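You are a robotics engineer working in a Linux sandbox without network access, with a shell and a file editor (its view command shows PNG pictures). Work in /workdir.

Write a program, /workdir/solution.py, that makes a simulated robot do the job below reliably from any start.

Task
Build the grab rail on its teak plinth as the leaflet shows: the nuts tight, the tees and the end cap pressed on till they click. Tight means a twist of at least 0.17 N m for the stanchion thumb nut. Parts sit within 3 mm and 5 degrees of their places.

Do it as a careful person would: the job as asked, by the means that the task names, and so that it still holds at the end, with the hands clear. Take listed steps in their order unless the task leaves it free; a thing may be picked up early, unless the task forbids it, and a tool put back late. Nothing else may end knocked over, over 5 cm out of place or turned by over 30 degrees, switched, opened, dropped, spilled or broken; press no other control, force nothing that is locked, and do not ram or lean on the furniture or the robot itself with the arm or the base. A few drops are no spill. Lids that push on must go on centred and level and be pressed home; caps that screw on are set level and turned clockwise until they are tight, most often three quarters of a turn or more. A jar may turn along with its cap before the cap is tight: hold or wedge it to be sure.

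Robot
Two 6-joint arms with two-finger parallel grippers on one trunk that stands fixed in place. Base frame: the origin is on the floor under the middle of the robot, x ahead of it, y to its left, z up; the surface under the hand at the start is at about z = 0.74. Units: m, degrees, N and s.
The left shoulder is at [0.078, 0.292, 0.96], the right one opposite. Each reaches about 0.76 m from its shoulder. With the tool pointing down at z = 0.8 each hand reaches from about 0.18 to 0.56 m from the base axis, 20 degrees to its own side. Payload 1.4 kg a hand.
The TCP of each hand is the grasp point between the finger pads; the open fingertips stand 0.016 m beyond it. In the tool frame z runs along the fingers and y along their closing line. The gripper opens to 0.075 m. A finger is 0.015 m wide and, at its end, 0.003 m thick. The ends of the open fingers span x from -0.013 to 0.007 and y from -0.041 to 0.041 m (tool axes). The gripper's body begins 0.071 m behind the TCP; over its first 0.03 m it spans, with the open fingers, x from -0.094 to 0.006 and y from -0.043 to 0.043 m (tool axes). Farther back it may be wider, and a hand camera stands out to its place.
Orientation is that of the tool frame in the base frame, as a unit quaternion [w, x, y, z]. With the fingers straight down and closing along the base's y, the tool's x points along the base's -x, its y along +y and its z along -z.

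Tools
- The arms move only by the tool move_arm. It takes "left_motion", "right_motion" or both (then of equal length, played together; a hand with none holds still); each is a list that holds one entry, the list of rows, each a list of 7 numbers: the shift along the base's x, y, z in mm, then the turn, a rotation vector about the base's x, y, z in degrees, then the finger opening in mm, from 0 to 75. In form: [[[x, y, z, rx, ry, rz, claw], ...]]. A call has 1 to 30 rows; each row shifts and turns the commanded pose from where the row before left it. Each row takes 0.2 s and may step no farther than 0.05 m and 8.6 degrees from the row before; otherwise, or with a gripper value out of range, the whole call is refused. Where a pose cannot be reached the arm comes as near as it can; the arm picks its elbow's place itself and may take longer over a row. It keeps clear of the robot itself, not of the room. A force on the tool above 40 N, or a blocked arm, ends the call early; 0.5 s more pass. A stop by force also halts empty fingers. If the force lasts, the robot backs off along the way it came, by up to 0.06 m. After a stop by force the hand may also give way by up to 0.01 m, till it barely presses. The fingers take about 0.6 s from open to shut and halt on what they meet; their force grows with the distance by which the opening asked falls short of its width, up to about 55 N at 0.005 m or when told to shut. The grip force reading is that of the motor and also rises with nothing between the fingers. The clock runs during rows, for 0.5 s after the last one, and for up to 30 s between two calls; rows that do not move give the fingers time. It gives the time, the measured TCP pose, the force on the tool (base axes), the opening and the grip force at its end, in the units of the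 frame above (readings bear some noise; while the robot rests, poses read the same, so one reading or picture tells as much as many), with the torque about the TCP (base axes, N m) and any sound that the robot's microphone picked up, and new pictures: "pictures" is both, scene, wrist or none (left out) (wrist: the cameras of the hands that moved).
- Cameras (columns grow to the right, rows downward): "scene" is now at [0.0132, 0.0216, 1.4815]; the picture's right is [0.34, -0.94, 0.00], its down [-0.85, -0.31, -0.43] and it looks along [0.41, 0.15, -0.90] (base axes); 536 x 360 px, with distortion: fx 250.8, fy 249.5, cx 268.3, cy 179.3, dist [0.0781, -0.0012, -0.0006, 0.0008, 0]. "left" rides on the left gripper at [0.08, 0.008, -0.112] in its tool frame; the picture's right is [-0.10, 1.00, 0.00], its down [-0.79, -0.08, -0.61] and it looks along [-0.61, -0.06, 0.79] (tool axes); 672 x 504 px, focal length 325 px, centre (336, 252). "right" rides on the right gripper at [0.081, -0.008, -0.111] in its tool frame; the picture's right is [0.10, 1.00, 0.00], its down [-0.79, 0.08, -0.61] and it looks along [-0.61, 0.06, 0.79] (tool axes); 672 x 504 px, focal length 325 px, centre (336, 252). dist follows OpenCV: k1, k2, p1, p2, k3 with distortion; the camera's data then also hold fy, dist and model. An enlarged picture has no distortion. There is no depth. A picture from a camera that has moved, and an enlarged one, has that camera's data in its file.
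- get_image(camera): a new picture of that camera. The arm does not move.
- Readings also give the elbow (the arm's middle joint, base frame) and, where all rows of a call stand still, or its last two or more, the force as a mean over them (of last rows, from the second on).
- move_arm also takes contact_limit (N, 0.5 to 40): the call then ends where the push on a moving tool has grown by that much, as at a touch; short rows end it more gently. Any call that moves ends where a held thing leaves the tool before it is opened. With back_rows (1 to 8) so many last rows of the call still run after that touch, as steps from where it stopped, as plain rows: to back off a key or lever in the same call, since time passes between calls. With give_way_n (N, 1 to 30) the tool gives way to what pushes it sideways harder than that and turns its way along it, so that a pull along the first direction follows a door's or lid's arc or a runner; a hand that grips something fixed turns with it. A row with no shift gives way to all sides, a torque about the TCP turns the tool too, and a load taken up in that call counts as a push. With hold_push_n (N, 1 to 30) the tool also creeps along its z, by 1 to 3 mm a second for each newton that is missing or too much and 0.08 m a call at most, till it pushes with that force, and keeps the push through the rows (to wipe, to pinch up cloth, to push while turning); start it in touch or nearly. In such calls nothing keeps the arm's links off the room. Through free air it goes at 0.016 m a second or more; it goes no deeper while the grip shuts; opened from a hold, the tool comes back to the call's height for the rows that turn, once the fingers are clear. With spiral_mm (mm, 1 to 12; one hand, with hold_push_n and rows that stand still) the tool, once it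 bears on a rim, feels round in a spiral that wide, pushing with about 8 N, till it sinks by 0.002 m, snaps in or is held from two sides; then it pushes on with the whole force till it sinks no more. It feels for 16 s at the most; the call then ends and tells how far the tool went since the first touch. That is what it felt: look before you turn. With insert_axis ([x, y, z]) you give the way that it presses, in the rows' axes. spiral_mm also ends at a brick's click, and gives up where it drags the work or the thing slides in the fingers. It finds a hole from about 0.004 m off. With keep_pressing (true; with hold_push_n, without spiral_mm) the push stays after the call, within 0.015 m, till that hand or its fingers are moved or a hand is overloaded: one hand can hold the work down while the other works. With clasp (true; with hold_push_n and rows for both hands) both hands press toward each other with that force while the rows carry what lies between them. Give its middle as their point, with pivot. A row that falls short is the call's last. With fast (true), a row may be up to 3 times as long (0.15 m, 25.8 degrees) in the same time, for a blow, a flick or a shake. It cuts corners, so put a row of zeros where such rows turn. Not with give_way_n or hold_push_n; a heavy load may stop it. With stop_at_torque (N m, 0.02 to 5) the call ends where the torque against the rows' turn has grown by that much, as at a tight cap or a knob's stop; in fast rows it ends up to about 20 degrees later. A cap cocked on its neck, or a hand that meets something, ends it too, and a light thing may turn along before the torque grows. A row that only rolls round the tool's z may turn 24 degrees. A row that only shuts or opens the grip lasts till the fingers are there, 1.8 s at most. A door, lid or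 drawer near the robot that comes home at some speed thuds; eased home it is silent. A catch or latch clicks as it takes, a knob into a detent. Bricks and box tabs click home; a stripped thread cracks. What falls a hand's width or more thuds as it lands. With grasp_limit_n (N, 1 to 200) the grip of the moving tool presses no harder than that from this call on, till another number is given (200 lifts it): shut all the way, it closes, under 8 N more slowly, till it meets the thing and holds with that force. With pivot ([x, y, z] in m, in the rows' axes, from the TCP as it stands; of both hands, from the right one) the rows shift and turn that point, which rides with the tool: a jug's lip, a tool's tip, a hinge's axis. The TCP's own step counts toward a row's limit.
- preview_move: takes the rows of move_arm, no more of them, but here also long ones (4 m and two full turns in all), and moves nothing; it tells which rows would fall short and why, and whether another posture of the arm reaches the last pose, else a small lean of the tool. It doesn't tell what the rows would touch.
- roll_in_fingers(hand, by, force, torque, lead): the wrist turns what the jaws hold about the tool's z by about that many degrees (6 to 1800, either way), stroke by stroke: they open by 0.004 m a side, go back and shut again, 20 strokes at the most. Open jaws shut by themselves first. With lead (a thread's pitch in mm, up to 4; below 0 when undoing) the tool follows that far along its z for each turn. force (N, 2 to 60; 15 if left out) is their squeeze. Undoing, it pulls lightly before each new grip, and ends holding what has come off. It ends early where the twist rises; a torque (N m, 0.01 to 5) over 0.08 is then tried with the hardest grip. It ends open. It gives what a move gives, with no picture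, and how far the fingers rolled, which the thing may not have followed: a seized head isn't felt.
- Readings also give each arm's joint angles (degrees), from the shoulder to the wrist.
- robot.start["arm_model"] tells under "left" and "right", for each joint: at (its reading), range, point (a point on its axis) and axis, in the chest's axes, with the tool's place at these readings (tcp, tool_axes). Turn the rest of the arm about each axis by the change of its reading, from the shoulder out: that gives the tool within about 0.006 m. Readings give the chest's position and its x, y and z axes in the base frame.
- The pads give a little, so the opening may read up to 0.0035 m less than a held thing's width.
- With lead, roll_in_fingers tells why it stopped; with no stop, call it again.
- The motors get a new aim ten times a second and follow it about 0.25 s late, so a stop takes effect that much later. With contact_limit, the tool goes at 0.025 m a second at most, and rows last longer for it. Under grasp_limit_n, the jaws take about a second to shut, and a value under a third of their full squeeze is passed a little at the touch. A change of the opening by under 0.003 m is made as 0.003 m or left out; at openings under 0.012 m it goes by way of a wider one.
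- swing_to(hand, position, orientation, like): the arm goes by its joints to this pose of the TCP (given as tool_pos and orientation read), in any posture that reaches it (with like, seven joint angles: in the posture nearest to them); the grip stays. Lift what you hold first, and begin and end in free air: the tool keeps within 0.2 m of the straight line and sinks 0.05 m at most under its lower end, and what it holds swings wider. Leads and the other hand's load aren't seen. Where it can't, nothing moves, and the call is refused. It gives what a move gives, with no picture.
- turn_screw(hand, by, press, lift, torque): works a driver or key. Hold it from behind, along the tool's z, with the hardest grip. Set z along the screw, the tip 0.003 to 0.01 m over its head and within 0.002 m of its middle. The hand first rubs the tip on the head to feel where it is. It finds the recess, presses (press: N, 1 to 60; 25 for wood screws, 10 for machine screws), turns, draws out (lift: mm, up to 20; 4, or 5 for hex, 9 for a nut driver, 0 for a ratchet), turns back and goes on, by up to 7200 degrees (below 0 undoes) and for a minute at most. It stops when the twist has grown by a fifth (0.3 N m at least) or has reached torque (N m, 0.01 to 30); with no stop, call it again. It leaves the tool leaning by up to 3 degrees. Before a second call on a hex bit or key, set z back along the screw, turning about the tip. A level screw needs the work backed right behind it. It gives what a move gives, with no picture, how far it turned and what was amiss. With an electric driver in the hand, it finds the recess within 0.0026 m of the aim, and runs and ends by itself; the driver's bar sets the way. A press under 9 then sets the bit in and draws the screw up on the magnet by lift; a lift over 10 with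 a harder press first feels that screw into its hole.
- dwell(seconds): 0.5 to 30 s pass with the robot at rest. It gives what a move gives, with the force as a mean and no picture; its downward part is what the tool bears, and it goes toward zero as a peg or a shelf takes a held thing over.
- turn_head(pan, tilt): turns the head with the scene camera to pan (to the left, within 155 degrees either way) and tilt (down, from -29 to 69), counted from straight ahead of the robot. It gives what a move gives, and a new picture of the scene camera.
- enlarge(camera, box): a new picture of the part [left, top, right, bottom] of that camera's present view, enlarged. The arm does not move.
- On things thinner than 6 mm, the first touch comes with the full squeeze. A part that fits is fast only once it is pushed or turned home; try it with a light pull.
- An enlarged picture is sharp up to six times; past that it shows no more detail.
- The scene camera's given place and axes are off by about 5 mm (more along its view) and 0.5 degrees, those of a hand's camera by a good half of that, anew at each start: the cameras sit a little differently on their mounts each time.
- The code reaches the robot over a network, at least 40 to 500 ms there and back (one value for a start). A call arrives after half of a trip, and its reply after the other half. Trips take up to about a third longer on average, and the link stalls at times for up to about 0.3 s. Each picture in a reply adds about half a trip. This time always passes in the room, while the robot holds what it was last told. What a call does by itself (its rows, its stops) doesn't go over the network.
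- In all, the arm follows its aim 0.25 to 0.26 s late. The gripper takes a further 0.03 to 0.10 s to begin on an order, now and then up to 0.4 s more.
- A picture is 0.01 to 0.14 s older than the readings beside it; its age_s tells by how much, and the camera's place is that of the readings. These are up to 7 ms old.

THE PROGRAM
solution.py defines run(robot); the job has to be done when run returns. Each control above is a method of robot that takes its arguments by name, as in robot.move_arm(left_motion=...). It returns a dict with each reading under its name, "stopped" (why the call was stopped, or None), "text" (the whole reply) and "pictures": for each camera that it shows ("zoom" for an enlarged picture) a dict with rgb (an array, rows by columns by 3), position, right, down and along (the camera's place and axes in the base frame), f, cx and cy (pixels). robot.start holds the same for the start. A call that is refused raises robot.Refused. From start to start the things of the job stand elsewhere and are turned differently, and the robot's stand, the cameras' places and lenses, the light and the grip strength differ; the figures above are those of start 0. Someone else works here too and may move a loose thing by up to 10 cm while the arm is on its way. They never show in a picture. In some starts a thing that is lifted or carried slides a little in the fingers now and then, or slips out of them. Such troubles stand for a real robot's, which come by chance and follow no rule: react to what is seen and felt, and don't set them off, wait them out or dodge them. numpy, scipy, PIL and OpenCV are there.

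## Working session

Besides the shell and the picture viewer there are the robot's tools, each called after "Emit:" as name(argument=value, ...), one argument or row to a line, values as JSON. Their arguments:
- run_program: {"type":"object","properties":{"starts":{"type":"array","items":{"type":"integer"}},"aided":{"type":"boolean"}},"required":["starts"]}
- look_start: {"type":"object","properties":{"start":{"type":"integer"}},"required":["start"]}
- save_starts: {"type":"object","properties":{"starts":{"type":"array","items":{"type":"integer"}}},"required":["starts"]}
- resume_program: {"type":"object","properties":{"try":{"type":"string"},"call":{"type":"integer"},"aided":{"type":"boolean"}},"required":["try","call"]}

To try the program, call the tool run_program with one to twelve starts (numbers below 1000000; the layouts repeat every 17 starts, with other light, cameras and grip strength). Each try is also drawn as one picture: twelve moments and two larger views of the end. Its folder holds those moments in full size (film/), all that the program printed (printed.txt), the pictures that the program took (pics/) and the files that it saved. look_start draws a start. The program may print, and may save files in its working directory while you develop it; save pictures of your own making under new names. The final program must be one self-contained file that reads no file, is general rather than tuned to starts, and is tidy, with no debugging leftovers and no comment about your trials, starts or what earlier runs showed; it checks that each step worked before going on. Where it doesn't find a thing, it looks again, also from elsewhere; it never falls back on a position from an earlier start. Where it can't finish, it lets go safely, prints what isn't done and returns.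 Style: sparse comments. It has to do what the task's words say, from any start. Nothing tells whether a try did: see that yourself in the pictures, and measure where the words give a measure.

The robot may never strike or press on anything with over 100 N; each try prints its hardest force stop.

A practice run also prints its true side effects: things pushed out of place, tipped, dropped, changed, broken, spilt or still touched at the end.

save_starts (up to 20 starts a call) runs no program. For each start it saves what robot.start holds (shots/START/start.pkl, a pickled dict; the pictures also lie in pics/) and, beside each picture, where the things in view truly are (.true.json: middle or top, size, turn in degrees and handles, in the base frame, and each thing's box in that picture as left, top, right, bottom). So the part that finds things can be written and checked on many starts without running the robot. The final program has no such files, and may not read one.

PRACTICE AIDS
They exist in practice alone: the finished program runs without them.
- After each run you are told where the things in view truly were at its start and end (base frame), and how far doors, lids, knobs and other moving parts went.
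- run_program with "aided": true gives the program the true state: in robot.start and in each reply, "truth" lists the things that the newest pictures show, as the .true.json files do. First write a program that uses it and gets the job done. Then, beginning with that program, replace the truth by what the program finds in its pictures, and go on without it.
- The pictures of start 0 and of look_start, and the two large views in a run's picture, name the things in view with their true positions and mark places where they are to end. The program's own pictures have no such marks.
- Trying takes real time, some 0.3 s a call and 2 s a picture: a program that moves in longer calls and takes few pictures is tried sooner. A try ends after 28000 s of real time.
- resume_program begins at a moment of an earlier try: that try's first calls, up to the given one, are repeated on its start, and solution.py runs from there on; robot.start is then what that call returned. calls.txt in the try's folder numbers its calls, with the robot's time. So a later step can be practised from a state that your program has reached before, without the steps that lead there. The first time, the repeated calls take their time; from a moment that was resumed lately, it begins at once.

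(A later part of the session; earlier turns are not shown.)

```bash
cd /workdir && cat src/a_math.py src/b_shapes.py src/d_arm.py
```

```text
import functools
import itertools
import math

import cv2
import numpy as np
from scipy.spatial import ConvexHull
from scipy.spatial.transform import Rotation

MM = 1e-3
DEG = math.pi / 180
UNITS = np.repeat([MM, DEG], 3)
TABLE = 0.74
EX, EY, EZ = np.eye(3)


class Failed(Exception):
    """A step did not work."""


class Missing(Failed):
    """A thing is not where it was thought to be."""


class Stopped(Failed):
    """The robot ended a move early."""


# ---------------------------------------------------------------- poses

def rot(v):
    return cv2.Rodrigues(np.asarray(v, float))[0]


def rotvec(R):
    return Rotation.from_matrix(R).as_rotvec()


def pose(p=(0, 0, 0), R=None):
    T = np.eye(4)
    T[:3, 3] = p
    if R is not None:
        T[:3, :3] = R
    return T


def turn(axis, degrees):
    return pose(R=rot(np.asarray(axis) * degrees * DEG))


def shift(x=0.0, y=0.0, z=0.0):
    return pose((x, y, z))


def twist(x):
    return pose(x[:3], rot(x[3:6]))


def inv(T):
    return pose(-T[:3, :3].T @ T[:3, 3], T[:3, :3].T)


def apply(T, P):
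    return np.asarray(P) @ T[:3, :3].T + T[:3, 3]


def gap(A, B):
    """Shift and rotation vector, in base axes, that take pose A to pose B."""
    return np.r_[B[:3, 3] - A[:3, 3], rotvec(B[:3, :3] @ A[:3, :3].T)]


def moved(T, d):
    return pose(T[:3, 3] + d[:3], rot(d[3:]) @ T[:3, :3])


def heading(v):
    return math.degrees(math.atan2(v[1], v[0]))


def wrap(degrees, period=360):
    return (degrees + period / 2) % period - period / 2


def norm(v):
    return float(np.linalg.norm(v))


# ---------------------------------------------------------------- shapes (sizes in mm)

class Solid:
    """A convex body; look names the look of its outline, or is None if it only hides things."""

    def __init__(self, points, look=None):
        hull = ConvexHull(points)
        self.points, self.look = hull.points[hull.vertices], look
        self.planes = np.unique(hull.equations.round(5), axis=0)
        self.faces = hull.points[hull.simplices]

    def hides(self, eye, P, margin):
        a = self.planes[:, :3] @ eye + self.planes[:, 3] - margin
        b = (P - eye) @ self.planes[:, :3].T
        t = -a / np.where(np.abs(b) < 1e-12, 1e-12, b)
        return np.maximum(np.where(b < 0, t, 0).max(1), 0) < np.minimum(np.where(b >= 0, t, 1).min(1), 1)

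    def distance(self, P):
        return (P @ self.planes[:, :3].T + self.planes[:, 3]).max(-1)

    def skin(self, spacing):
        points = [self.points]
        for face in self.faces:
            n = math.ceil(np.linalg.norm(face - np.roll(face, 1, 0), axis=1).max() / (0.6 * spacing))
            points.append(np.array([(i, j, n - i - j) for i in range(n + 1) for j in range(n + 1 - i)]) @ face / n)
        points = np.vstack(points)
        return points[np.unique(np.round(points / spacing), axis=0, return_index=True)[1]]


class Shape:
    """Convex solids, and rims: circles that show as edges from the side their normal points to."""

    def __init__(self, solids, rims=(), spacing=6 * MM):
        self.solids, self.rims, self.spacing = list(solids), list(rims), spacing
        self.points = np.vstack([solid.points for solid in self.solids])
        self.low, self.high = self.points.min(0), self.points.max(0)
        self.middle, self.radius = (self.low + self.high) / 2, norm(self.high - self.low) / 2

    def skin(self):
        return np.vstack([solid.skin(self.spacing) for solid in self.solids])

    def plain(self):
        """The same shape, taking any edge for its outline: glare can wash a colour out."""
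        return Shape([Solid(solid.points, solid.look and 'any') for solid in self.solids], self.rims)


def circle(radius, z, x=0.0, y=0.0, n=32):
    a = np.arange(n) * 2 * math.pi / n
    return np.c_[x + radius * np.cos(a), y + radius * np.sin(a), np.full(n, z)] * MM


def lathe(profile, x=0.0, y=0.0, n=32):
    return np.vstack([circle(radius, z, x, y, n) for radius, z in profile])


def along_y(points):
    return points[:, [1, 2, 0]]


def box(x, y, z):
    return np.array(list(itertools.product(x, y, z))) * MM


def rounded_box(x, y, z, radius):
    ball = np.array([v for v in itertools.product((-2, -1, 0, 1, 2), repeat=3) if max(map(abs, v)) == 2], float)
    ball *= radius * MM / np.linalg.norm(ball, axis=1)[:, None]
    inner = box(*[(a + radius, b - radius) for a, b in (x, y, z)])
    return (inner[:, None] + ball).reshape(-1, 3)


def finger(side):
    """Slices of a finger: tool z, back edge, thickness."""
    slices = [(16.5, -5, 3), (0, -22, 7), (-22, -43, 13), (-38, -62, 19), (-52, -95, 24), (-68, -95, 24)]
    return Shape([Solid(np.vstack([box((back, 7), (0, side * thick), (z,)) for z, back, thick in pair]))
                  for pair in (slices[:3], slices[2:4], slices[3:])], spacing=5 * MM)


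SIDES = (1, -1)
FINGERS = [finger(side) for side in SIDES]
FINGERTIPS = box((-5, 7), (0,), (16.5,))
PALM = Shape([Solid(box((-95, 7), (-43, 43), (-90, -60))), Solid(box((-90, -68), (-16, 16), (-107, -88))),
              Solid(lathe([(30, -150), (30, -88)], -43, 0, 12))], spacing=12 * MM)
LENS = Shape([Solid(box((-12, 12), (-12, 12), (-16, 10))), Solid(box((-4, 4), (-4, 4), (-8, 0)) + np.repeat(
    [[0, 0, 0], [0.009, 0.075, 0.055]], 4, axis=0))], spacing=8 * MM)
BALL = Shape([Solid(rounded_box((-55, 55), (-55, 55), (-55, 55), 55))])

PLINTH_TOP, STUD_TOP, PAD_TOP, PLATE_TOP, POST_TOP, RAIL_HEIGHT = 23, 46, 31, 34.5, 97, 112.2
PLINTH = Shape([Solid(rounded_box((-72, 72), (-140, 140), (5, PLINTH_TOP), 3.4), 'warm')]
               + [Solid(lathe([(3.1, PLINTH_TOP), (3.1, 44.6), (1.8, STUD_TOP)], 50 * a, 100 * b, 12), 'stud')
                  for a in SIDES for b in SIDES])
PAD = Shape([Solid(box((-66, 66), (-21, 21), (0, 8)), 'dark')], [(circle(3.75, 8, 50 * a), EZ, 'any') for a in SIDES])
STANCHION = Shape([Solid(box((-64, 64), (-19, 19), (0, 3.5)), 'any'), Solid(lathe([(11, 8.5), (11, 64), (9, 66)]), 'any'),
                   Solid(lathe([(16, 3.5), (12, 8.5)]))],
                  [(circle(3.75, 3.5, 50 * a), EZ, 'any') for a in SIDES] + [(circle(9, 66), EZ, 'any'), (circle(16, 3.5), EZ, 'any')])
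NUT = Shape([Solid(lathe([(11.4, 4), (12.1, 4.7), (12.1, 13.3), (11.4, 14)]), 'gold'), Solid(lathe([(7, 0), (7, 4)]))],
            [(circle(3.2, 14), EZ, 'any')])
TEE = Shape([Solid(along_y(lathe([(15, -20), (15, 20)])), 'any'), Solid(lathe([(14.8, -35), (14.8, -14)]), 'any')],
            [(along_y(circle(12, 18.5 * a)), a * EY, 'any') for a in SIDES] + [(along_y(circle(15, 20 * a)), a * EY, 'any') for a in SIDES]
            + [(circle(11.5, -33.5), -EZ, 'any'), (circle(14.8, -35), -EZ, 'any')])
CAP = Shape([Solid(lathe([(14.5, 0), (14.5, 15.4), (12.1, 21.3), (5, 25.5)]), 'dark')])
GRIP = Shape([Solid(along_y(lathe([(16, -76), (16, 76)])), 'any')], [(along_y(circle(12.5, 74.5 * a)), a * EY, 'any') for a in SIDES])
# The tube's flanks mirror the table, so that it may look thinner than it is.
TUBE_LOOKS = [Shape([Solid(along_y(lathe(part)), 'any') for part in (
    [(8.4, -260), (r, -256.5), (r, -190)], [(r, -190), (r, -100)], [(r, -100), (r, 0)], [(14.5, 0), (14.5, 15), (12.1, 20.8), (5, 25)])],
    [(along_y(circle(14.5, 0)), -EY, 'any')]) for r in (11, 10, 9)]
TUBE = TUBE_LOOKS[0]
REST = Shape([Solid(box((-52, 52), (-100, 100), (0, 6)), 'any')]
             + [Solid(box((x - half, x + half), (55 * a - 6, 55 * a + 6), (6, top)))
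                for a in SIDES for x, half, top in ((-29, 20, 26), (29, 25, 31))])
LEAFLET = Shape([Solid(np.vstack([box((-96, 96), (-210, 210), (0,)), box((0,), (-210, 210), (265,))]), 'any')])

ROBOT_PLATE = Shape([Solid(box((-70, 155.5), (-408, 408), (870, 893)), 'any')])
ROBOT_MAST = Shape([Solid(box((-100, 20), (-45, 45), (893, 1550)))])
# The stair's handrail and its post, from the table's near left corner.
STAIR = Shape([Solid(box((-25, 35), (25, 85), (-740, 340))),
               Solid(np.vstack([box((x,), (25, 85), (285 + 0.77 * x, 375 + 0.77 * x)) for x in (-25, 800)]))])


# ---------------------------------------------------------------- arms

JOINTS = [0, 1, 3, 4, 5, 6]
UPRIGHT = np.array([0, 0, 90, 90, 90, 0]) * DEG
STIFFNESS = np.array([80, 80, 80, 20, 15, 15])
DEAD_BAND = np.array([0.24, 0.6, 0.42, 0.37, 0.44, 0.34]) * DEG
# Calibration of an arm: joint offsets, joint play, sag under load, camera mount, arm base.
CALIBRATION = np.r_[[0] * 6, np.array([0.2, 0.1, 0.1, 0.1, 0.12, 0.14]) * DEG, np.array([0.03, 0.03, 0.4]) * DEG, [0] * 12]
CALIBRATION_SPREAD = np.r_[[2 * DEG] * 6, [0.08 * DEG] * 6, np.array([0.06, 0.06, 0.3]) * DEG,
                           [2.5 * MM] * 3, [0.3 * DEG] * 3, [1.5 * MM] * 3, [0.2 * DEG] * 3]


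def from_quaternion(w, x, y, z):
    return Rotation.from_quat([x, y, z, w]).as_matrix()


class Arm:
    """Kinematics of one arm. Joint angles are those that the motors read; poses are true ones."""

    def __init__(self, name, start):
        model, chest = start['arm_model'][name], np.array(start['chest position'])
        self.name = name
        self.limits = np.radians(model['range'])[JOINTS].T
        self.set_zero(np.radians(model['at'])[JOINTS], np.array(model['axis'])[JOINTS], np.array(model['point'])[JOINTS] + chest,
                      pose(model['tcp'] + chest, Rotation.from_matrix(np.array(model['tool_axes']).T).as_matrix()))
        self.mount = inv(self.home) @ View(start['pictures'][name]).pose
        self.q = self.zero
        home, axes, points = self.chain(UPRIGHT)
        self.set_zero(UPRIGHT, axes, points, home)
        self.calibration = CALIBRATION.copy()
        self.hold()
        self.motion, self.sides, self.lag, self.run_ups = np.zeros(6), np.ones(6), np.zeros(6), 0
        self.claw, self.width = 75.0, start[name + '_width'] / MM
        self.force, self.torque = np.zeros(3), np.zeros(3)
        self.load, self.busy, self.weight, self.way_out = None, False, 0.0, EZ

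    def hold(self):
        """Takes the present pose for the commanded one, which is about right after a stop."""
        self.aim, self.command, self.in_step = self.q.copy(), self.chain(self.q)[0], False

    def set_zero(self, zero, axes, points, home):
        self.zero, self.axes, self.points, self.home = zero, axes / np.linalg.norm(axes, axis=1)[:, None], points, home
        self.screws = np.zeros((6, 4, 4))
        for screw, axis, point in zip(self.screws, self.axes, points):
            screw[:3, :3], screw[:3, 3] = np.cross(np.eye(3), axis), np.cross(point, axis)
        self.wrist = np.r_[points[5, :2], points[4, 2]]

    def chain(self, q):
        """Tool pose, joint axes and joint points of an ideal arm."""
        angle = (q - self.zero)[..., None, None]
        steps = np.eye(4) + np.sin(angle) * self.screws + (1 - np.cos(angle)) * (self.screws @ self.screws)
        for i in range(1, 6):
            steps[..., i, :, :] = steps[..., i - 1, :, :] @ steps[..., i, :, :]
        axes = (steps[..., :3, :3] @ self.axes[..., None])[..., 0]
        points = (steps[..., :3, :3] @ self.points[..., None])[..., 0] + steps[..., :3, 3]
        return steps[..., 5, :, :] @ self.home, axes, points

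    def jacobian(self, q, point):
        _, axes, points = self.chain(q)
        return np.vstack([np.cross(axes, point - points).T, axes.T])

    def bend(self, q, motion, calibration):
        """True minus read joint angles."""
        T, axes, points = self.chain(q + calibration[:6])
        masses = [(1.3, (points[..., 1, :] + points[..., 2, :]) / 2), (1.0, (points[..., 2, :] + points[..., 3, :]) / 2),
                  (0.45, points[..., 4, :]), (0.4, points[..., 5, :]), (0.6, points[..., 5, :] + 0.04 * T[..., :3, 2])]
        torque = np.zeros(q.shape)
        for last, (mass, centre) in enumerate(masses, 2):
            arm = centre[..., None, :] - points
            torque[..., :last] += 9.8 * mass * (axes[..., 1] * arm[..., 0] - axes[..., 0] * arm[..., 1])[..., :last]
        sag = np.r_[0, calibration[12:15], calibration[14], 0]
        return calibration[:6] + calibration[6:12] * np.clip(torque / 0.12 - motion, -1, 1) + sag * torque

    def true_chain(self, q, motion=0.0, calibration=None):
        calibration = self.calibration if calibration is None else calibration
        T, _, points = self.chain(q + self.bend(q, motion, calibration))
        base = shift(*self.points[0]) @ twist(calibration[21:]) @ shift(*-self.points[0])
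        return base @ T, apply(base, points)

    def tool(self):
        return self.true_chain(self.q, self.motion)[0]

    def camera_mount(self, calibration=None):
        return self.mount @ twist((self.calibration if calibration is None else calibration)[15:21])

    def camera(self, calibration=None):
        return self.true_chain(self.q, self.motion, calibration)[0] @ self.camera_mount(calibration)

    def solve(self, T, motion=0.0):
        """Joint angles for tool poses; NaN where the arm is too short."""
        T = shift(*self.points[0]) @ inv(twist(self.calibration[21:])) @ shift(*-self.points[0]) @ T @ inv(self.home)
        wrist = T[..., :3, :3] @ self.wrist + T[..., :3, 3] - self.points[0]
        azimuth = np.arctan2(wrist[..., 1], wrist[..., 0])
        rows = (T[..., 0, :3] + 1j * T[..., 1, :3]) * np.exp(-1j * azimuth)[..., None]
        R = np.stack([rows.real, rows.imag, T[..., 2, :3]], -2)
        pitch, lean = np.arctan2(R[..., 0, 2], R[..., 2, 2]), -np.arcsin(np.clip(R[..., 1, 2], -1, 1))
        roll = np.arctan2(R[..., 1, 0], R[..., 1, 1])
        # In the arm's plane, points are complex numbers: height + i * reach.
        shoulder, elbow, knuckle, end = ((p - self.points[0]) @ (1j, 0, 1) for p in (*self.points[1:4], self.wrist))
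        span = wrist[..., 2] + 1j * np.hypot(wrist[..., 0], wrist[..., 1]) - (end - knuckle) * np.exp(1j * pitch) - shoulder
        upper, fore = elbow - shoulder, knuckle - elbow
        cosine = (abs(span) ** 2 - abs(upper) ** 2 - abs(fore) ** 2) / (2 * abs(upper) * abs(fore))
        fold = np.arccos(np.where(abs(cosine) < 1, cosine, np.nan)) - np.angle(fore / upper)
        lift = np.angle(span * np.conj(upper + fore * np.exp(1j * fold)))
        q = UPRIGHT + np.stack([azimuth * self.axes[0, 2], lift, fold, wrap(pitch - lift - fold, 2 * math.pi),
                                lean * self.axes[4, 0], roll * self.axes[5, 2]], -1)
        return q - self.bend(q - self.calibration[:6], motion, self.calibration)

    def room(self, q):
        """Degrees left to the nearest joint limit or to a stretched elbow."""
        low = np.r_[self.limits[0, :2], 17 * DEG, self.limits[0, 3:]]
        return np.nan_to_num(np.minimum(q - low, self.limits[1] - q).min(-1) / DEG, nan=-99)

    def read(self, reply):
        q = np.radians(reply[self.name + '_joint angles'])[JOINTS]
        T = self.chain(q)[0]
        weight = np.repeat([1 / (0.1 * MM), 1 / (0.04 * DEG)], 3)
        J = self.jacobian(q, T[:3, 3]) * weight[:, None]
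        error = gap(T, pose(reply[self.name + '_tool_pos'], from_quaternion(*reply[self.name + '_orientation']))) * weight
        self.follow(q + np.linalg.solve(J.T @ J + np.eye(6) / (0.03 * DEG) ** 2, J.T @ error))
        self.width = reply[self.name + '_width'] / MM
        self.force, self.torque = np.array(reply[self.name + '_ft_force']), np.array(reply[self.name + '_ft_torque'])

    def follow(self, q):
        """Keeps track of the side of its play on which each joint lies."""
        self.motion = np.clip(self.motion + (q - self.q) / np.maximum(self.calibration[6:12], 0.05 * DEG), -1, 1)
        self.q = q

    def middle(self):
        """The angles that give the present pose with each joint in the middle of its play."""
        return self.q + self.bend(self.q, self.motion, self.calibration) - self.bend(self.q, 0.0, self.calibration)

    def lead(self, path):
        """Aims that make the joints follow a path, in spite of friction and play."""
        side, last, sides = np.zeros(6), self.middle(), []
        for q in path:
            side = np.where(np.abs(q - last) > 0.04 * DEG, np.sign(q - last), side)
            last = np.where(np.abs(q - last) > 0.04 * DEG, q, last)
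            sides.append(side)
        sides = np.array(sides)
        return np.where(sides == 0, self.q + np.clip(self.aim - self.q, -DEAD_BAND, DEAD_BAND), self.aims(path, sides))

    def aims(self, q, sides):
        aims = q + self.bend(q, 0.0, self.calibration) - self.bend(q, sides, self.calibration) + sides * DEAD_BAND
        if self.load:
            T, axes, points = self.chain(q)
            lever = (T @ self.load.grip @ np.r_[self.load.shape.middle, 1])[..., None, :3] - points
            aims += self.weight * np.cross(axes, lever)[..., 2] / STIFFNESS
        return aims

    def steps(self, waypoints, length, angle):
        """Joint waypoints cut into steps of at most this many mm and degrees."""
        path = []
        for a, b in zip(waypoints[:-1], waypoints[1:]):
            T = self.chain(np.linspace(a, b, 9))[0]
            moves = np.array([gap(A, B) for A, B in zip(T[:-1], T[1:])])
            count = max(8 * np.linalg.norm(moves[:, :3], axis=1).max() / (length * MM),
                        8 * np.linalg.norm(moves[:, 3:], axis=1).max() / (angle * DEG), np.abs(b - a).max() / (1.6 * angle * DEG))
            path += list(np.linspace(a, b, math.ceil(count + 1e-6) + 1)[1:])


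class Body:
    """The calls to the robot, with both arms' readings and commanded poses kept up to date."""

    def __init__(self, robot):
        self.robot = robot
        self.arms = self.left, self.right = Arm('left', robot.start), Arm('right', robot.start)
        self.heard = ''
        self.heed(robot.start)

    def heed(self, reply):
        for arm in self.arms:
            arm.read(reply)
        self.heard += ' '.join(line for line in reply['text'].splitlines() if line.startswith(('sound', 'heard')))
        return reply

    def rows(self, arm, aims):
        """Rows in whole tenths of a mm, as the robot takes them, and the commanded pose that they end at."""
        command, rows = arm.command, []
        for T, opening in zip(arm.chain(aims[:, :6])[0], aims[:, 6]):
            step = gap(command, T) / UNITS
            rows.append([*step[:3].round(1), *step[3:].round(2), opening])
            command = moved(command, rows[-1][:6] * UNITS)
        return np.array(rows), command

    def fit_rows(self, aims, stride):
        """Gives the arms' rows an opening, makes them equal in number, and splits those that are too long."""
        count = max(map(len, aims.values()))
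        aims = {arm: np.vstack([rows] + [rows[-1]] * (count - len(rows))) for arm, rows in aims.items()}
        aims = {arm: rows if rows.shape[1] > 6 else np.c_[rows, [arm.claw] * count] for arm, rows in aims.items()}
        rows = np.array([self.rows(arm, rows)[0] for arm, rows in aims.items()]) / stride
        size = np.maximum(np.linalg.norm(rows[..., :3], axis=-1) / 48, np.linalg.norm(rows[..., 3:6], axis=-1) / 8.3).max(0)
        at = np.concatenate([k + np.linspace(0, 1, int(n) + 2)[1:] for k, n in enumerate(size)])
        return {arm: np.array([np.interp(at, np.arange(count + 1), column) for column in np.vstack([[*arm.aim, rows[0, 6]], rows]).T]).T
                for arm, rows in aims.items()}, len(at)

    def play(self, aims, **options):
        """Sends each arm's rows of aims (six angles, perhaps an opening); raises Stopped if the robot ends the call early."""
        aims, count = self.fit_rows(aims, 3 if options.get('fast') else 1)
        for first in range(0, count, 30):
            part = {arm: rows[first:first + 30] for arm, rows in aims.items()}
            sent = {arm: self.rows(arm, rows) for arm, rows in part.items()}
            reply = self.robot.move_arm(**{arm.name + '_motion': [rows.tolist()] for arm, (rows, _) in sent.items()}, **options)
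            for arm, rows in part.items():
                arm.claw = rows[-1, 6]
                if not reply['stopped']:
                    for aim in rows[:-1, :6] if np.abs(rows[:, :6] - arm.q).max() > 3 * DEG else []:
                        arm.follow(aim)
                    arm.aim, arm.command = rows[-1, :6], sent[arm][1]
            self.heed(reply)
            if reply['stopped']:
                for arm in part:
                    arm.hold()
                raise Stopped(reply['stopped'])
        return reply

    def regain_step(self, arm):
        """Makes the commanded pose known again."""
        arm.hold()
        x, y, z, w = Rotation.from_matrix(arm.command[:3, :3]).as_quat()
        self.heed(self.robot.swing_to(hand=arm.name, position=arm.command[:3, 3].tolist(), orientation=[w, x, y, z]))
        arm.in_step = True

    def follow(self, arm, waypoints, length=42, angle=7, rest=0):
        path = arm.steps([arm.middle(), *waypoints], length, angle)
        aims = arm.lead(path)
        return self.play({arm: np.vstack([aims] + [aims[-1]] * rest)})

    def look(self, arm):
        view = View(self.robot.get_image(camera=arm.name)['pictures'][arm.name])
        T = view.pose @ inv(arm.mount)
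        now = arm.chain(arm.q)[0]
        J = arm.jacobian(arm.q, now[:3, 3])
        arm.follow(arm.q + np.linalg.solve(J.T @ J + 1e-4 * np.eye(6), J.T @ gap(now, T)))
        view.pose = arm.camera()
        return view
```

```bash
cd /workdir && cat src/c_vision.py src/e_world.py
```

```text
# ---------------------------------------------------------------- pictures

class View:
    """A picture without distortion, and its camera's pose."""

    def __init__(self, picture):
        self.rgb = np.asarray(picture['rgb'], np.float32)
        self.f, self.centre = picture['f'], np.array([picture['cx'], picture['cy']], float)
        axes = np.array([picture['right'], picture['down'], picture['along']], float).T
        self.pose = pose(picture['position'], Rotation.from_matrix(axes).as_matrix())
        self.size = np.array(self.rgb.shape[1::-1])

    def project(self, P):
        return P[..., :2] / np.maximum(P[..., 2:], 1e-3) * self.f + self.centre

    def inside(self, uv, margin):
        return np.all((uv >= margin) & (uv <= self.size - 1 - margin), axis=-1)

    def sample(self, uv):
        uv = uv.astype(np.float32)
        return cv2.remap(self.rgb, uv[..., 0], uv[..., 1], cv2.INTER_LINEAR, borderMode=cv2.BORDER_REPLICATE)


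def overhead(views, low, high, height):
    """What cameras in one place see of a level plane, as one picture from above with a pixel per mm."""
    x, y = np.meshgrid(np.arange(low[0], high[0], MM), np.arange(high[1], low[1], -MM))
    P = np.stack([x, y, np.full(x.shape, height)], -1)
    rgb, best = np.zeros(P.shape, np.float32), np.full(x.shape, -np.inf)
    for view in views:
        uv = view.project(apply(inv(view.pose), P))
        inset = np.minimum(uv, view.size - 1 - uv).min(-1)
        rgb[inset > best] = view.sample(uv)[inset > best]
        best = np.maximum(best, inset)
    eye = views[0].pose[:3, 3]
    top = View(dict(rgb=rgb, position=eye, right=EX, down=-EY, along=-EZ, f=(eye[2] - height) / MM,
                    cx=(eye[0] - low[0]) / MM, cy=(high[1] - eye[1]) / MM))
    top.places, top.valid = P, best > 0
    return top


def may_hide(front, front_radius, back, back_radius):
    along = np.clip(front @ back / (back @ back), 0, 1)
    return norm(front - along * back) < front_radius + along * back_radius + 5 * MM


def outline(shape, T, view, blockers, spacing):
    """Visible edge points of a shape posed at T in the camera: places, image normals, looks."""
    eye = inv(T)[:3, 3]
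    chains = []
    for solid in shape.solids:
        P = apply(T, solid.points)
        if solid.look and P[:, 2].min() > 5 * MM:
            hull = cv2.convexHull(view.project(P).astype(np.float32), returnPoints=False)[:, 0]
            chains.append((solid.points[hull], solid.look, solid))
    for points, normal, look in shape.rims:
        if normal @ (eye - points[0]) > 0.25 * norm(eye - points[0]) and apply(T, points)[:, 2].min() > 5 * MM:
            chains.append((points, look, None))
    sight = apply(T, shape.middle)
    blockers = [(other, B, margin) for other, B, margin in blockers if may_hide(apply(B, other.middle), other.radius, sight, shape.radius)]
    places, normals, looks = [np.zeros((0, 3))], [np.zeros((0, 2))], []
    for points, look, owner in chains:
        points = np.vstack([points, points[:1]])
        P = apply(T, points)
        uv = view.project(P)
        step = np.diff(uv, axis=0)
        length = np.hypot(*step.T) + 1e-9
        run = np.r_[0, np.cumsum(length)]
        at = np.arange(spacing / 2, run[-1], min(spacing, run[-1] / 24))
        i = np.searchsorted(run, at) - 1
        s = (at - run[i]) / length[i]
        s = s / P[i + 1, 2] / (s / P[i + 1, 2] + (1 - s) / P[i, 2])
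        place = points[i] + s[:, None] * (points[i + 1] - points[i])
        side = np.sign(np.sum(uv[:-1, 0] * uv[1:, 1] - uv[1:, 0] * uv[:-1, 1]))
        normal = side * np.c_[step[i, 1], -step[i, 0]] / length[i, None]
        seen = view.inside(view.project(apply(T, place)), 3)
        place, normal = place[seen], normal[seen]
        seen = np.ones(len(place), bool)
        for other in shape.solids:
            if other is not owner:
                seen &= ~other.hides(eye, place, 0.3 * MM if owner else -0.3 * MM)
        for other, B, margin in blockers:
            to_other = inv(B) @ T
            for solid in other.solids:
                seen &= ~solid.hides(apply(to_other, eye), apply(to_other, place), margin)
        places.append(place[seen])
        normals.append(normal[seen])
        looks += [look] * int(seen.sum())
    return np.vstack(places), np.vstack(normals), np.array(looks)


def edge_strength(colours, step, look):
    """How much a step in colour, from inside outward, looks like an edge with this look."""
    red, green, blue = np.moveaxis(step / (colours + 12), -1, 0)
    if look == 'warm':
        return 1.6 * (green - red)
    if look == 'gold':
        return blue - 0.6 * red - 0.4 * green
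    if look == 'stud':
        return red - blue
    if look == 'dark':
        return step[..., 1] / 90
    return np.sqrt(np.mean(step ** 2, -1) / (0.5 * colours.mean(-1) + 80) ** 2 + 4 * (red - green) ** 2)


def search(top, shape, poses, reach, blockers=()):
    """Slides a shape's outline over an overhead picture; gives (score, shifted pose) for each pose."""
    reach = round(reach / MM)
    colours = cv2.GaussianBlur(top.rgb, (0, 0), 0.8)
    dy, dx = np.gradient(colours, axis=(0, 1))
    to_camera = inv(top.pose)
    blockers = [(other, to_camera @ B, margin) for other, B, margin in blockers]

    @functools.cache
    def response(look, direction):
        c, s = math.cos(direction * math.pi / 8), math.sin(direction * math.pi / 8)
        strength = edge_strength(colours, c * dx + s * dy, look) - 0.8 * np.abs(edge_strength(colours, c * dy - s * dx, look))
        strength = np.tanh(np.maximum(strength, 0) / 0.05).astype(np.float32) * top.valid
        return np.pad(cv2.blur(cv2.dilate(strength, np.ones((2, 2))), (2, 2), anchor=(0, 0)), reach)

    found = []
    for T in poses:
        P, normals, looks = outline(shape, to_camera @ T, top, blockers, 3 + shape.radius / (25 * MM))
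        uv = np.round(top.project(apply(to_camera @ T, P))).astype(int)
        directions = np.round(np.arctan2(normals[:, 1], normals[:, 0]) * 8 / math.pi).astype(int)
        score = np.zeros((2 * reach + 1,) * 2, np.float32)
        for (u, v), look, direction in zip(uv, looks, directions):
            score += response(look, direction % (8 if look == 'any' else 16))[v:v + 2 * reach + 1, u:u + 2 * reach + 1]
        v, u = np.unravel_index(score.argmax(), score.shape)
        found.append((score[v, u] / (len(uv) + 5), shift((u - reach) * MM, (reach - v) * MM) @ T))
    return sorted(found, key=lambda item: -item[0])


def slide(view, shape, poses, reach, blockers):
    middle = apply(poses[0], shape.middle)
    half = 1.3 * shape.radius + reach + 8 * MM
    return search(overhead([view], middle - half, middle + half, middle[2]), shape, poses, reach, blockers)


def find_edges(view, uv, normals, looks, reach):
    """Distance along each normal to the best edge within reach, and its weight."""
    pitch = max(1.0, reach / 14)
    along = np.arange(-math.ceil(reach / pitch) - 3, math.ceil(reach / pitch) + 4) * pitch
    lines = uv[:, None] + along[None, :, None] * normals[:, None]
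    across = normals[:, None, ::-1] * (1, -1) * pitch
    colours = sum(view.sample(lines + k * across) for k in (-2, -1, 0, 1, 2)) / 5
    colours = cv2.GaussianBlur(colours, (5, 1), 0.8)
    strength = np.zeros(colours.shape[:2])
    for look in set(looks):
        strength[looks == look] = edge_strength(colours[looks == look], np.gradient(colours[looks == look], axis=1), look)
    middle = strength[:, 1:-1]
    peak = (middle >= strength[:, :-2]) & (middle > strength[:, 2:]) & (np.abs(along[1:-1]) <= reach + 0.5)
    score = np.where(peak, np.sqrt(np.maximum(middle, 0)), 0) * np.exp(-0.5 * (along[1:-1] / reach) ** 2)
    best, rows = score.argmax(1) + 1, np.arange(len(uv))
    a, b, c = (strength[rows, best + k] for k in (-1, 0, 1))
    offset = along[best] + pitch * np.clip(0.5 * (a - c) / np.minimum(a - 2 * b + c, -1e-9), -0.5, 0.5)
    return offset, np.clip(b / 0.04 - 0.25, 0, 1) * (score.max(1) > 0)


class Fit:
    """Shifts and turns a frame, within given spreads, until its shapes' outlines lie on a picture's edges.

    parts: (shape, pose in the frame). blockers: (shape, pose, margin) of what may hide them."""

    def __init__(self, view, frame, parts, spread, reaches, blockers=()):
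        self.view, self.first, self.parts, self.spread = view, inv(view.pose) @ frame, parts, np.asarray(spread, float)
        self.blockers = [(shape, inv(view.pose) @ T, margin) for shape, T, margin in blockers]
        self.x = np.zeros(6)
        for reach in reaches:
            self.match(reach * MM)
            self.solve()
        self.seen = self.first @ twist(self.x)
        self.pose = view.pose @ self.seen

    def match(self, reach):
        frame, found = self.first @ twist(self.x), []
        for k, (shape, T) in enumerate(self.parts):
            others = [(other, frame @ B, -0.5 * MM) for i, (other, B) in enumerate(self.parts) if i != k]
            P, normals, looks = outline(shape, frame @ T, self.view, self.blockers + others, 3 + shape.radius / (35 * MM))
            found.append((apply(T, P), normals, looks))
        self.points, self.normals, looks = (np.concatenate(item) for item in zip(*found))
        self.target, self.weight, self.scale = np.zeros(0), np.zeros(0), 1.0
        if len(looks):
            seen = apply(frame, self.points)
            pixels = max(2.2, reach * self.view.f / np.median(seen[:, 2]))
            uv = self.view.project(seen)
            offset, self.weight = find_edges(self.view, uv, self.normals, looks, pixels)
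            self.target, self.scale = np.sum(uv * self.normals, 1) + offset, max(0.6, pixels / 4)

    def errors(self, x):
        return np.sum(self.view.project(apply(self.first @ twist(x), self.points)) * self.normals, 1) - self.target

    def solve(self):
        error = self.errors(self.x)
        J = np.array([(self.errors(self.x + d) - error) / 1e-3 for d in np.diag(self.spread * 1e-3)]).T
        step = np.zeros(6)
        for loose in (3, 2, 1.4, 1, 1, 1):
            # Neighbouring edge points err together, so each counts as a part of one measurement.
            w = 0.25 * self.weight / (1 + ((error + J @ step) / (self.scale * loose)) ** 2) ** 2 / self.scale ** 2
            H = J.T @ (J * w[:, None]) + np.eye(6)
            step = -np.linalg.solve(H, J.T @ (w * error) + self.x / self.spread)
        self.x = self.x + step * self.spread
        self.covariance = np.linalg.inv(H) * np.outer(self.spread, self.spread)
        self.count = float(np.sum(self.weight * (np.abs(error + J @ step) < 2 * self.scale)))
        self.share = self.count / (len(error) + 5)


# ---------------------------------------------------------------- the things and the room

class Kind:
    """A sort of thing: the ways it can lie, and where fingers may pinch it.

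    rests: (pose on a level top, period of its turn there). pinches: (point, axis, width, place between the fingers);
    the fingers close along that axis or, on a round thing, across it."""

    def __init__(self, name, shape, rests, pinches=(), round_=False, squeeze=200, bias=0.15, weight=0.0):
        self.name, self.shape, self.rests, self.pinches = name, shape, rests, pinches
        self.round, self.squeeze, self.bias, self.weight = round_, squeeze, bias, weight


def lying(height, axis, degrees):
    return shift(z=height * MM) @ turn(axis, degrees)


FLAT = np.eye(4)
KINDS = {kind.name: kind for kind in [
    Kind('plinth', PLINTH, [(FLAT, 180)]),
    Kind('rest', REST, [(FLAT, 180)]),
    Kind('leaflet', LEAFLET, [(FLAT, 180)]),
    Kind('pad', PAD, [(FLAT, 180)], [((x, 0, 4), EY, 42, (0, 13)) for x in (0, -14, 14, -28, 28)]),
    Kind('stanchion', STANCHION, [(FLAT, 180)], [((0, 0, 48), EZ, 22, (-2, 2))], True),
    Kind('nut', NUT, [(FLAT, 0)], [((0, 0, 9), EZ, 24.4, (0, 10))], True),
    Kind('tee', TEE, [(lying(15, EY, 90), 360), (lying(35, EY, 0), 180)], [((0, 0, 0), EY, 40, (-3, 3)), ((0, 0, -10), EZ, 50, (-3, 3))]),
    Kind('cap', CAP, [(FLAT, 0)], [((0, 0, 9), EZ, 29, (-1, 10))], True, 40),
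    Kind('grip', GRIP, [(lying(16, EY, 0), 180)], [((0, y, 0), EY, 32, (-2, 5)) for y in (-25, -12, -36, 0, 12, 25, 36)], True, 20),
    Kind('tube', TUBE, [(lying(12.5, EX, 0.7), 360)], [((0, y, 0), EY, 22, (-2, 7)) for y in (-112, -100, -124, -88, -136, -76, -64)], True, bias=0.5, weight=3.7),
]}


class Thing:
    """A thing on the table, in a hand (grip: its pose in the tool frame) or on the plinth (seat: its pose there)."""

    def __init__(self, name, T):
        self.name, self.kind, self.shape = name, KINDS[name], KINDS[name].shape
        self.pose, self.grip, self.seat, self.share = T, None, None, 0.0

    @property
    def middle(self):
        return apply(self.pose, self.shape.middle)


class Grasp:
    """A tool pose in a thing's frame."""

    def __init__(self, tool, width, cost):
        self.tool, self.width, self.cost = tool, width, cost
        self.opening = min(75, width + 15)


def pointing(closing, pitch=0.0):
    """Tool orientation with the fingers closing along a level line; pitch leans the hand toward its camera's side."""
    return turn(EZ, heading(closing) - 90) @ turn(EY, 180 - pitch)


def grasps(kind, T, pitches=range(-40, 56, 5)):
    """The ways to pinch a thing that lies at T. The fingers close level, or rolled a little about a lying round thing."""
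    floor = apply(T, kind.shape.points)[:, 2].min()
    found = []
    for rank, (point, axis, width, (x, z)) in enumerate(kind.pinches):
        axis = T[:3, :3] @ axis
        if kind.round and abs(axis[2]) > 0.95:
            lines = [(rot(EZ * a * DEG) @ EY, 0) for a in range(0, 360, 10)]
        elif abs(axis[2]) > 0.3:
            lines = []
        elif kind.round:
            lines = [(side * np.cross(axis, EZ), roll) for side in SIDES for roll in range(-30, 31, 10)]
        else:
            lines = [(side * axis, 0) for side in SIDES]
        for (line, roll), pitch in itertools.product(lines, pitches):
            tool = shift(*apply(T, np.multiply(point, MM))) @ turn(axis, roll) @ pointing(line, pitch) @ shift(-x * MM, 0, -z * MM)
            tool[2, 3] += max(0, floor + 1.8 * MM - apply(tool, FINGERTIPS)[:, 2].min())
            found.append(Grasp(inv(T) @ tool, width, (pitch / 25) ** 2 + (roll / 15) ** 2 + kind.bias * rank))
    return found


def hand_parts(arm, claw):
    """The shapes of a hand and their poses in its tool frame."""
    return ([(shape, shift(y=side * claw / 2 * MM)) for shape, side in zip(FINGERS, SIDES)]
            + [(PALM, FLAT), (LENS, arm.mount)])


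def link_points(points):
    elbow, knuckle = points[..., 2:3, :], points[..., 3:4, :]
    return np.concatenate([elbow + (knuckle - elbow) * np.linspace(0, 1, 5)[:, None],
                           (points[..., 1:2, :] + elbow) / 2, points[..., 4:6, :]], -2)


class World:
    def __init__(self, arms):
        self.arms, self.things, self.clutter = arms, [], []
        self.corner = np.array([0.22, 0.34])

    def all(self, name):
        return [thing for thing in self.things if thing.name == name]

    def one(self, name):
        if not self.all(name):
            raise Missing(f'no {name} is to be seen')
        return self.all(name)[0]

    @property
    def plinth(self):
        return self.one('plinth')

    def mounted(self):
        return [thing for thing in self.things if thing.seat is not None]

    def settle(self):
        """Moves what is mounted with the plinth, and what is held with its hand."""
        for thing in self.mounted():
            thing.pose = self.plinth.pose @ thing.seat
        for arm in self.arms:
            if arm.load:
                arm.load.pose = arm.tool() @ arm.load.grip

    def obstacles(self, arm, skip=(), alone=False):
        """Shapes, poses and the room to leave round them."""
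        self.settle()
        found = [(ROBOT_PLATE, FLAT, 6 * MM), (ROBOT_MAST, FLAT, 6 * MM), (STAIR, shift(*self.corner, TABLE), 12 * MM)]
        found += [(thing.shape, thing.pose, 10 * MM if thing.name == 'leaflet' else 0.0)
                  for thing in self.things if thing is not arm.load and thing not in skip]
        found += [(shape, FLAT, 3 * MM) for shape in self.clutter]
        for other in self.arms:
            if other is not arm and not alone:
                found += self.arm_shapes(other, other.q, other.claw)
        return found

    def arm_shapes(self, arm, q, claw):
        tool, points = arm.true_chain(q)
        return ([(shape, tool @ T, 6 * MM) for shape, T in hand_parts(arm, claw)]
                + [(BALL, pose(point), 0.0) for point in link_points(points)])

    def clearance(self, arm, q, claw, obstacles, load=None, most=30 * MM):
        """For rows of joint angles, the least distance from the arm and its load (shape, grip) to anything."""
        tool, points = arm.true_chain(np.atleast_2d(q))
        parts = hand_parts(arm, claw) + ([load] if load else [])
        skin = np.vstack([apply(T, shape.skin) for shape, T in parts])
        links = link_points(points)
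        P = np.concatenate([skin @ tool[:, :3, :3].transpose(0, 2, 1) + tool[:, None, :3, 3], links], 1)
        radius = np.concatenate([np.full(len(shape.skin), 3 * MM if shape in (PALM, LENS) else 0) for shape, _ in parts]
                                + [np.full(links.shape[1], 48 * MM)])
        least = np.minimum(P[..., 2] - TABLE - radius, most)
        low, high = P.min(1), P.max(1)
        for shape, T, room in obstacles:
            corners = apply(T, box(*zip(shape.low / MM, shape.high / MM)))
            a, b = corners.min(0) - room - most, corners.max(0) + room + most
            rows = np.flatnonzero(np.all((high > a - 48 * MM) & (low < b + 48 * MM), 1))
            row, column = np.nonzero(np.all((P[rows] + radius[:, None] > a) & (P[rows] - radius[:, None] < b), -1))
            if len(row):
                row = rows[row]
                near = apply(inv(T), P[row, column])
                distance = np.min([solid.distance(near) for solid in shape.solids], 0) - room - radius[column]
                least[row, column] = np.minimum(least[row, column], distance)
        # The robot keeps its hands off its own plate by the poses that it reads.
        read, skin = arm.chain(np.atleast_2d(q))[0], np.vstack([apply(arm.mount, LENS.points), PALM.skin[::3]])
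        plate = ROBOT_PLATE.solids[0].distance(skin @ read[:, :3, :3].transpose(0, 2, 1) + read[:, None, :3, 3])
        return np.minimum(least.min(1), plate.min(1) - 4 * MM)

    def route(self, arm, goal, margin=14 * MM):
        """Joint waypoints to the goal that keep clear of everything, as low as that allows."""
        start, obstacles = arm.middle(), self.obstacles(arm)
        load = (arm.load.shape, arm.load.grip) if arm.load else None
        claw = arm.width if arm.load else max(arm.claw, arm.width)
        ends = self.clearance(arm, [start, goal], claw, obstacles, load) - 1.5 * MM

        def raised(q, height):
            up = arm.solve(shift(z=height) @ arm.true_chain(q)[0])
            return np.clip(up if up[2] > 20 * DEG else q - np.eye(6)[1] * height / 0.6, arm.limits[0] + 4 * DEG, arm.limits[1] - 4 * DEG)

        def detours():
            yield []
            for height in np.array([25, 50, 75, 105, 140, 190]) * MM:
                level = max(arm.true_chain(q)[0][2, 3] for q in (start, goal))
                rise = [level + height - arm.true_chain(q)[0][2, 3] - 25 * MM for q in (start, goal)]
                yield [raised(q, h) for q, h in zip((start, goal), rise) if h > 5 * MM]
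            random = np.random.default_rng(0)
            for trial in range(400):
                up = [raised(q, random.uniform(0, 0.1)) for q in (start, goal)]
                via = (up[0] + up[1]) / 2 + (np.array([0, -12, -5, 0, 0, 0]) + random.normal(size=6) * (10 + trial / 10)) * DEG
                yield [q for q in (up[0], via, up[1]) if arm.room(q) > 2]

        for detour in detours():
            waypoints = [start, *detour, goal]
            if np.isnan(waypoints).any():
                continue
            path = np.vstack([start, arm.steps(waypoints, 14, 4)])
            run = np.r_[0, np.cumsum(np.linalg.norm(np.diff(arm.chain(path)[0][:, :3, 3], axis=0), axis=1))]
            need = np.minimum(margin, np.minimum(ends[0] + 0.2 * run, ends[1] + 0.2 * (run[-1] - run)))
            if all((self.clearance(arm, path[k::4], claw, obstacles, load) >= need[k::4]).all() for k in (2, 0, 1, 3) if len(path) > k):
                return waypoints[1:]
        if margin > 6 * MM:
            return self.route(arm, goal, 5 * MM)
        raise Failed(f'no clear way for the {arm.name} arm')
```

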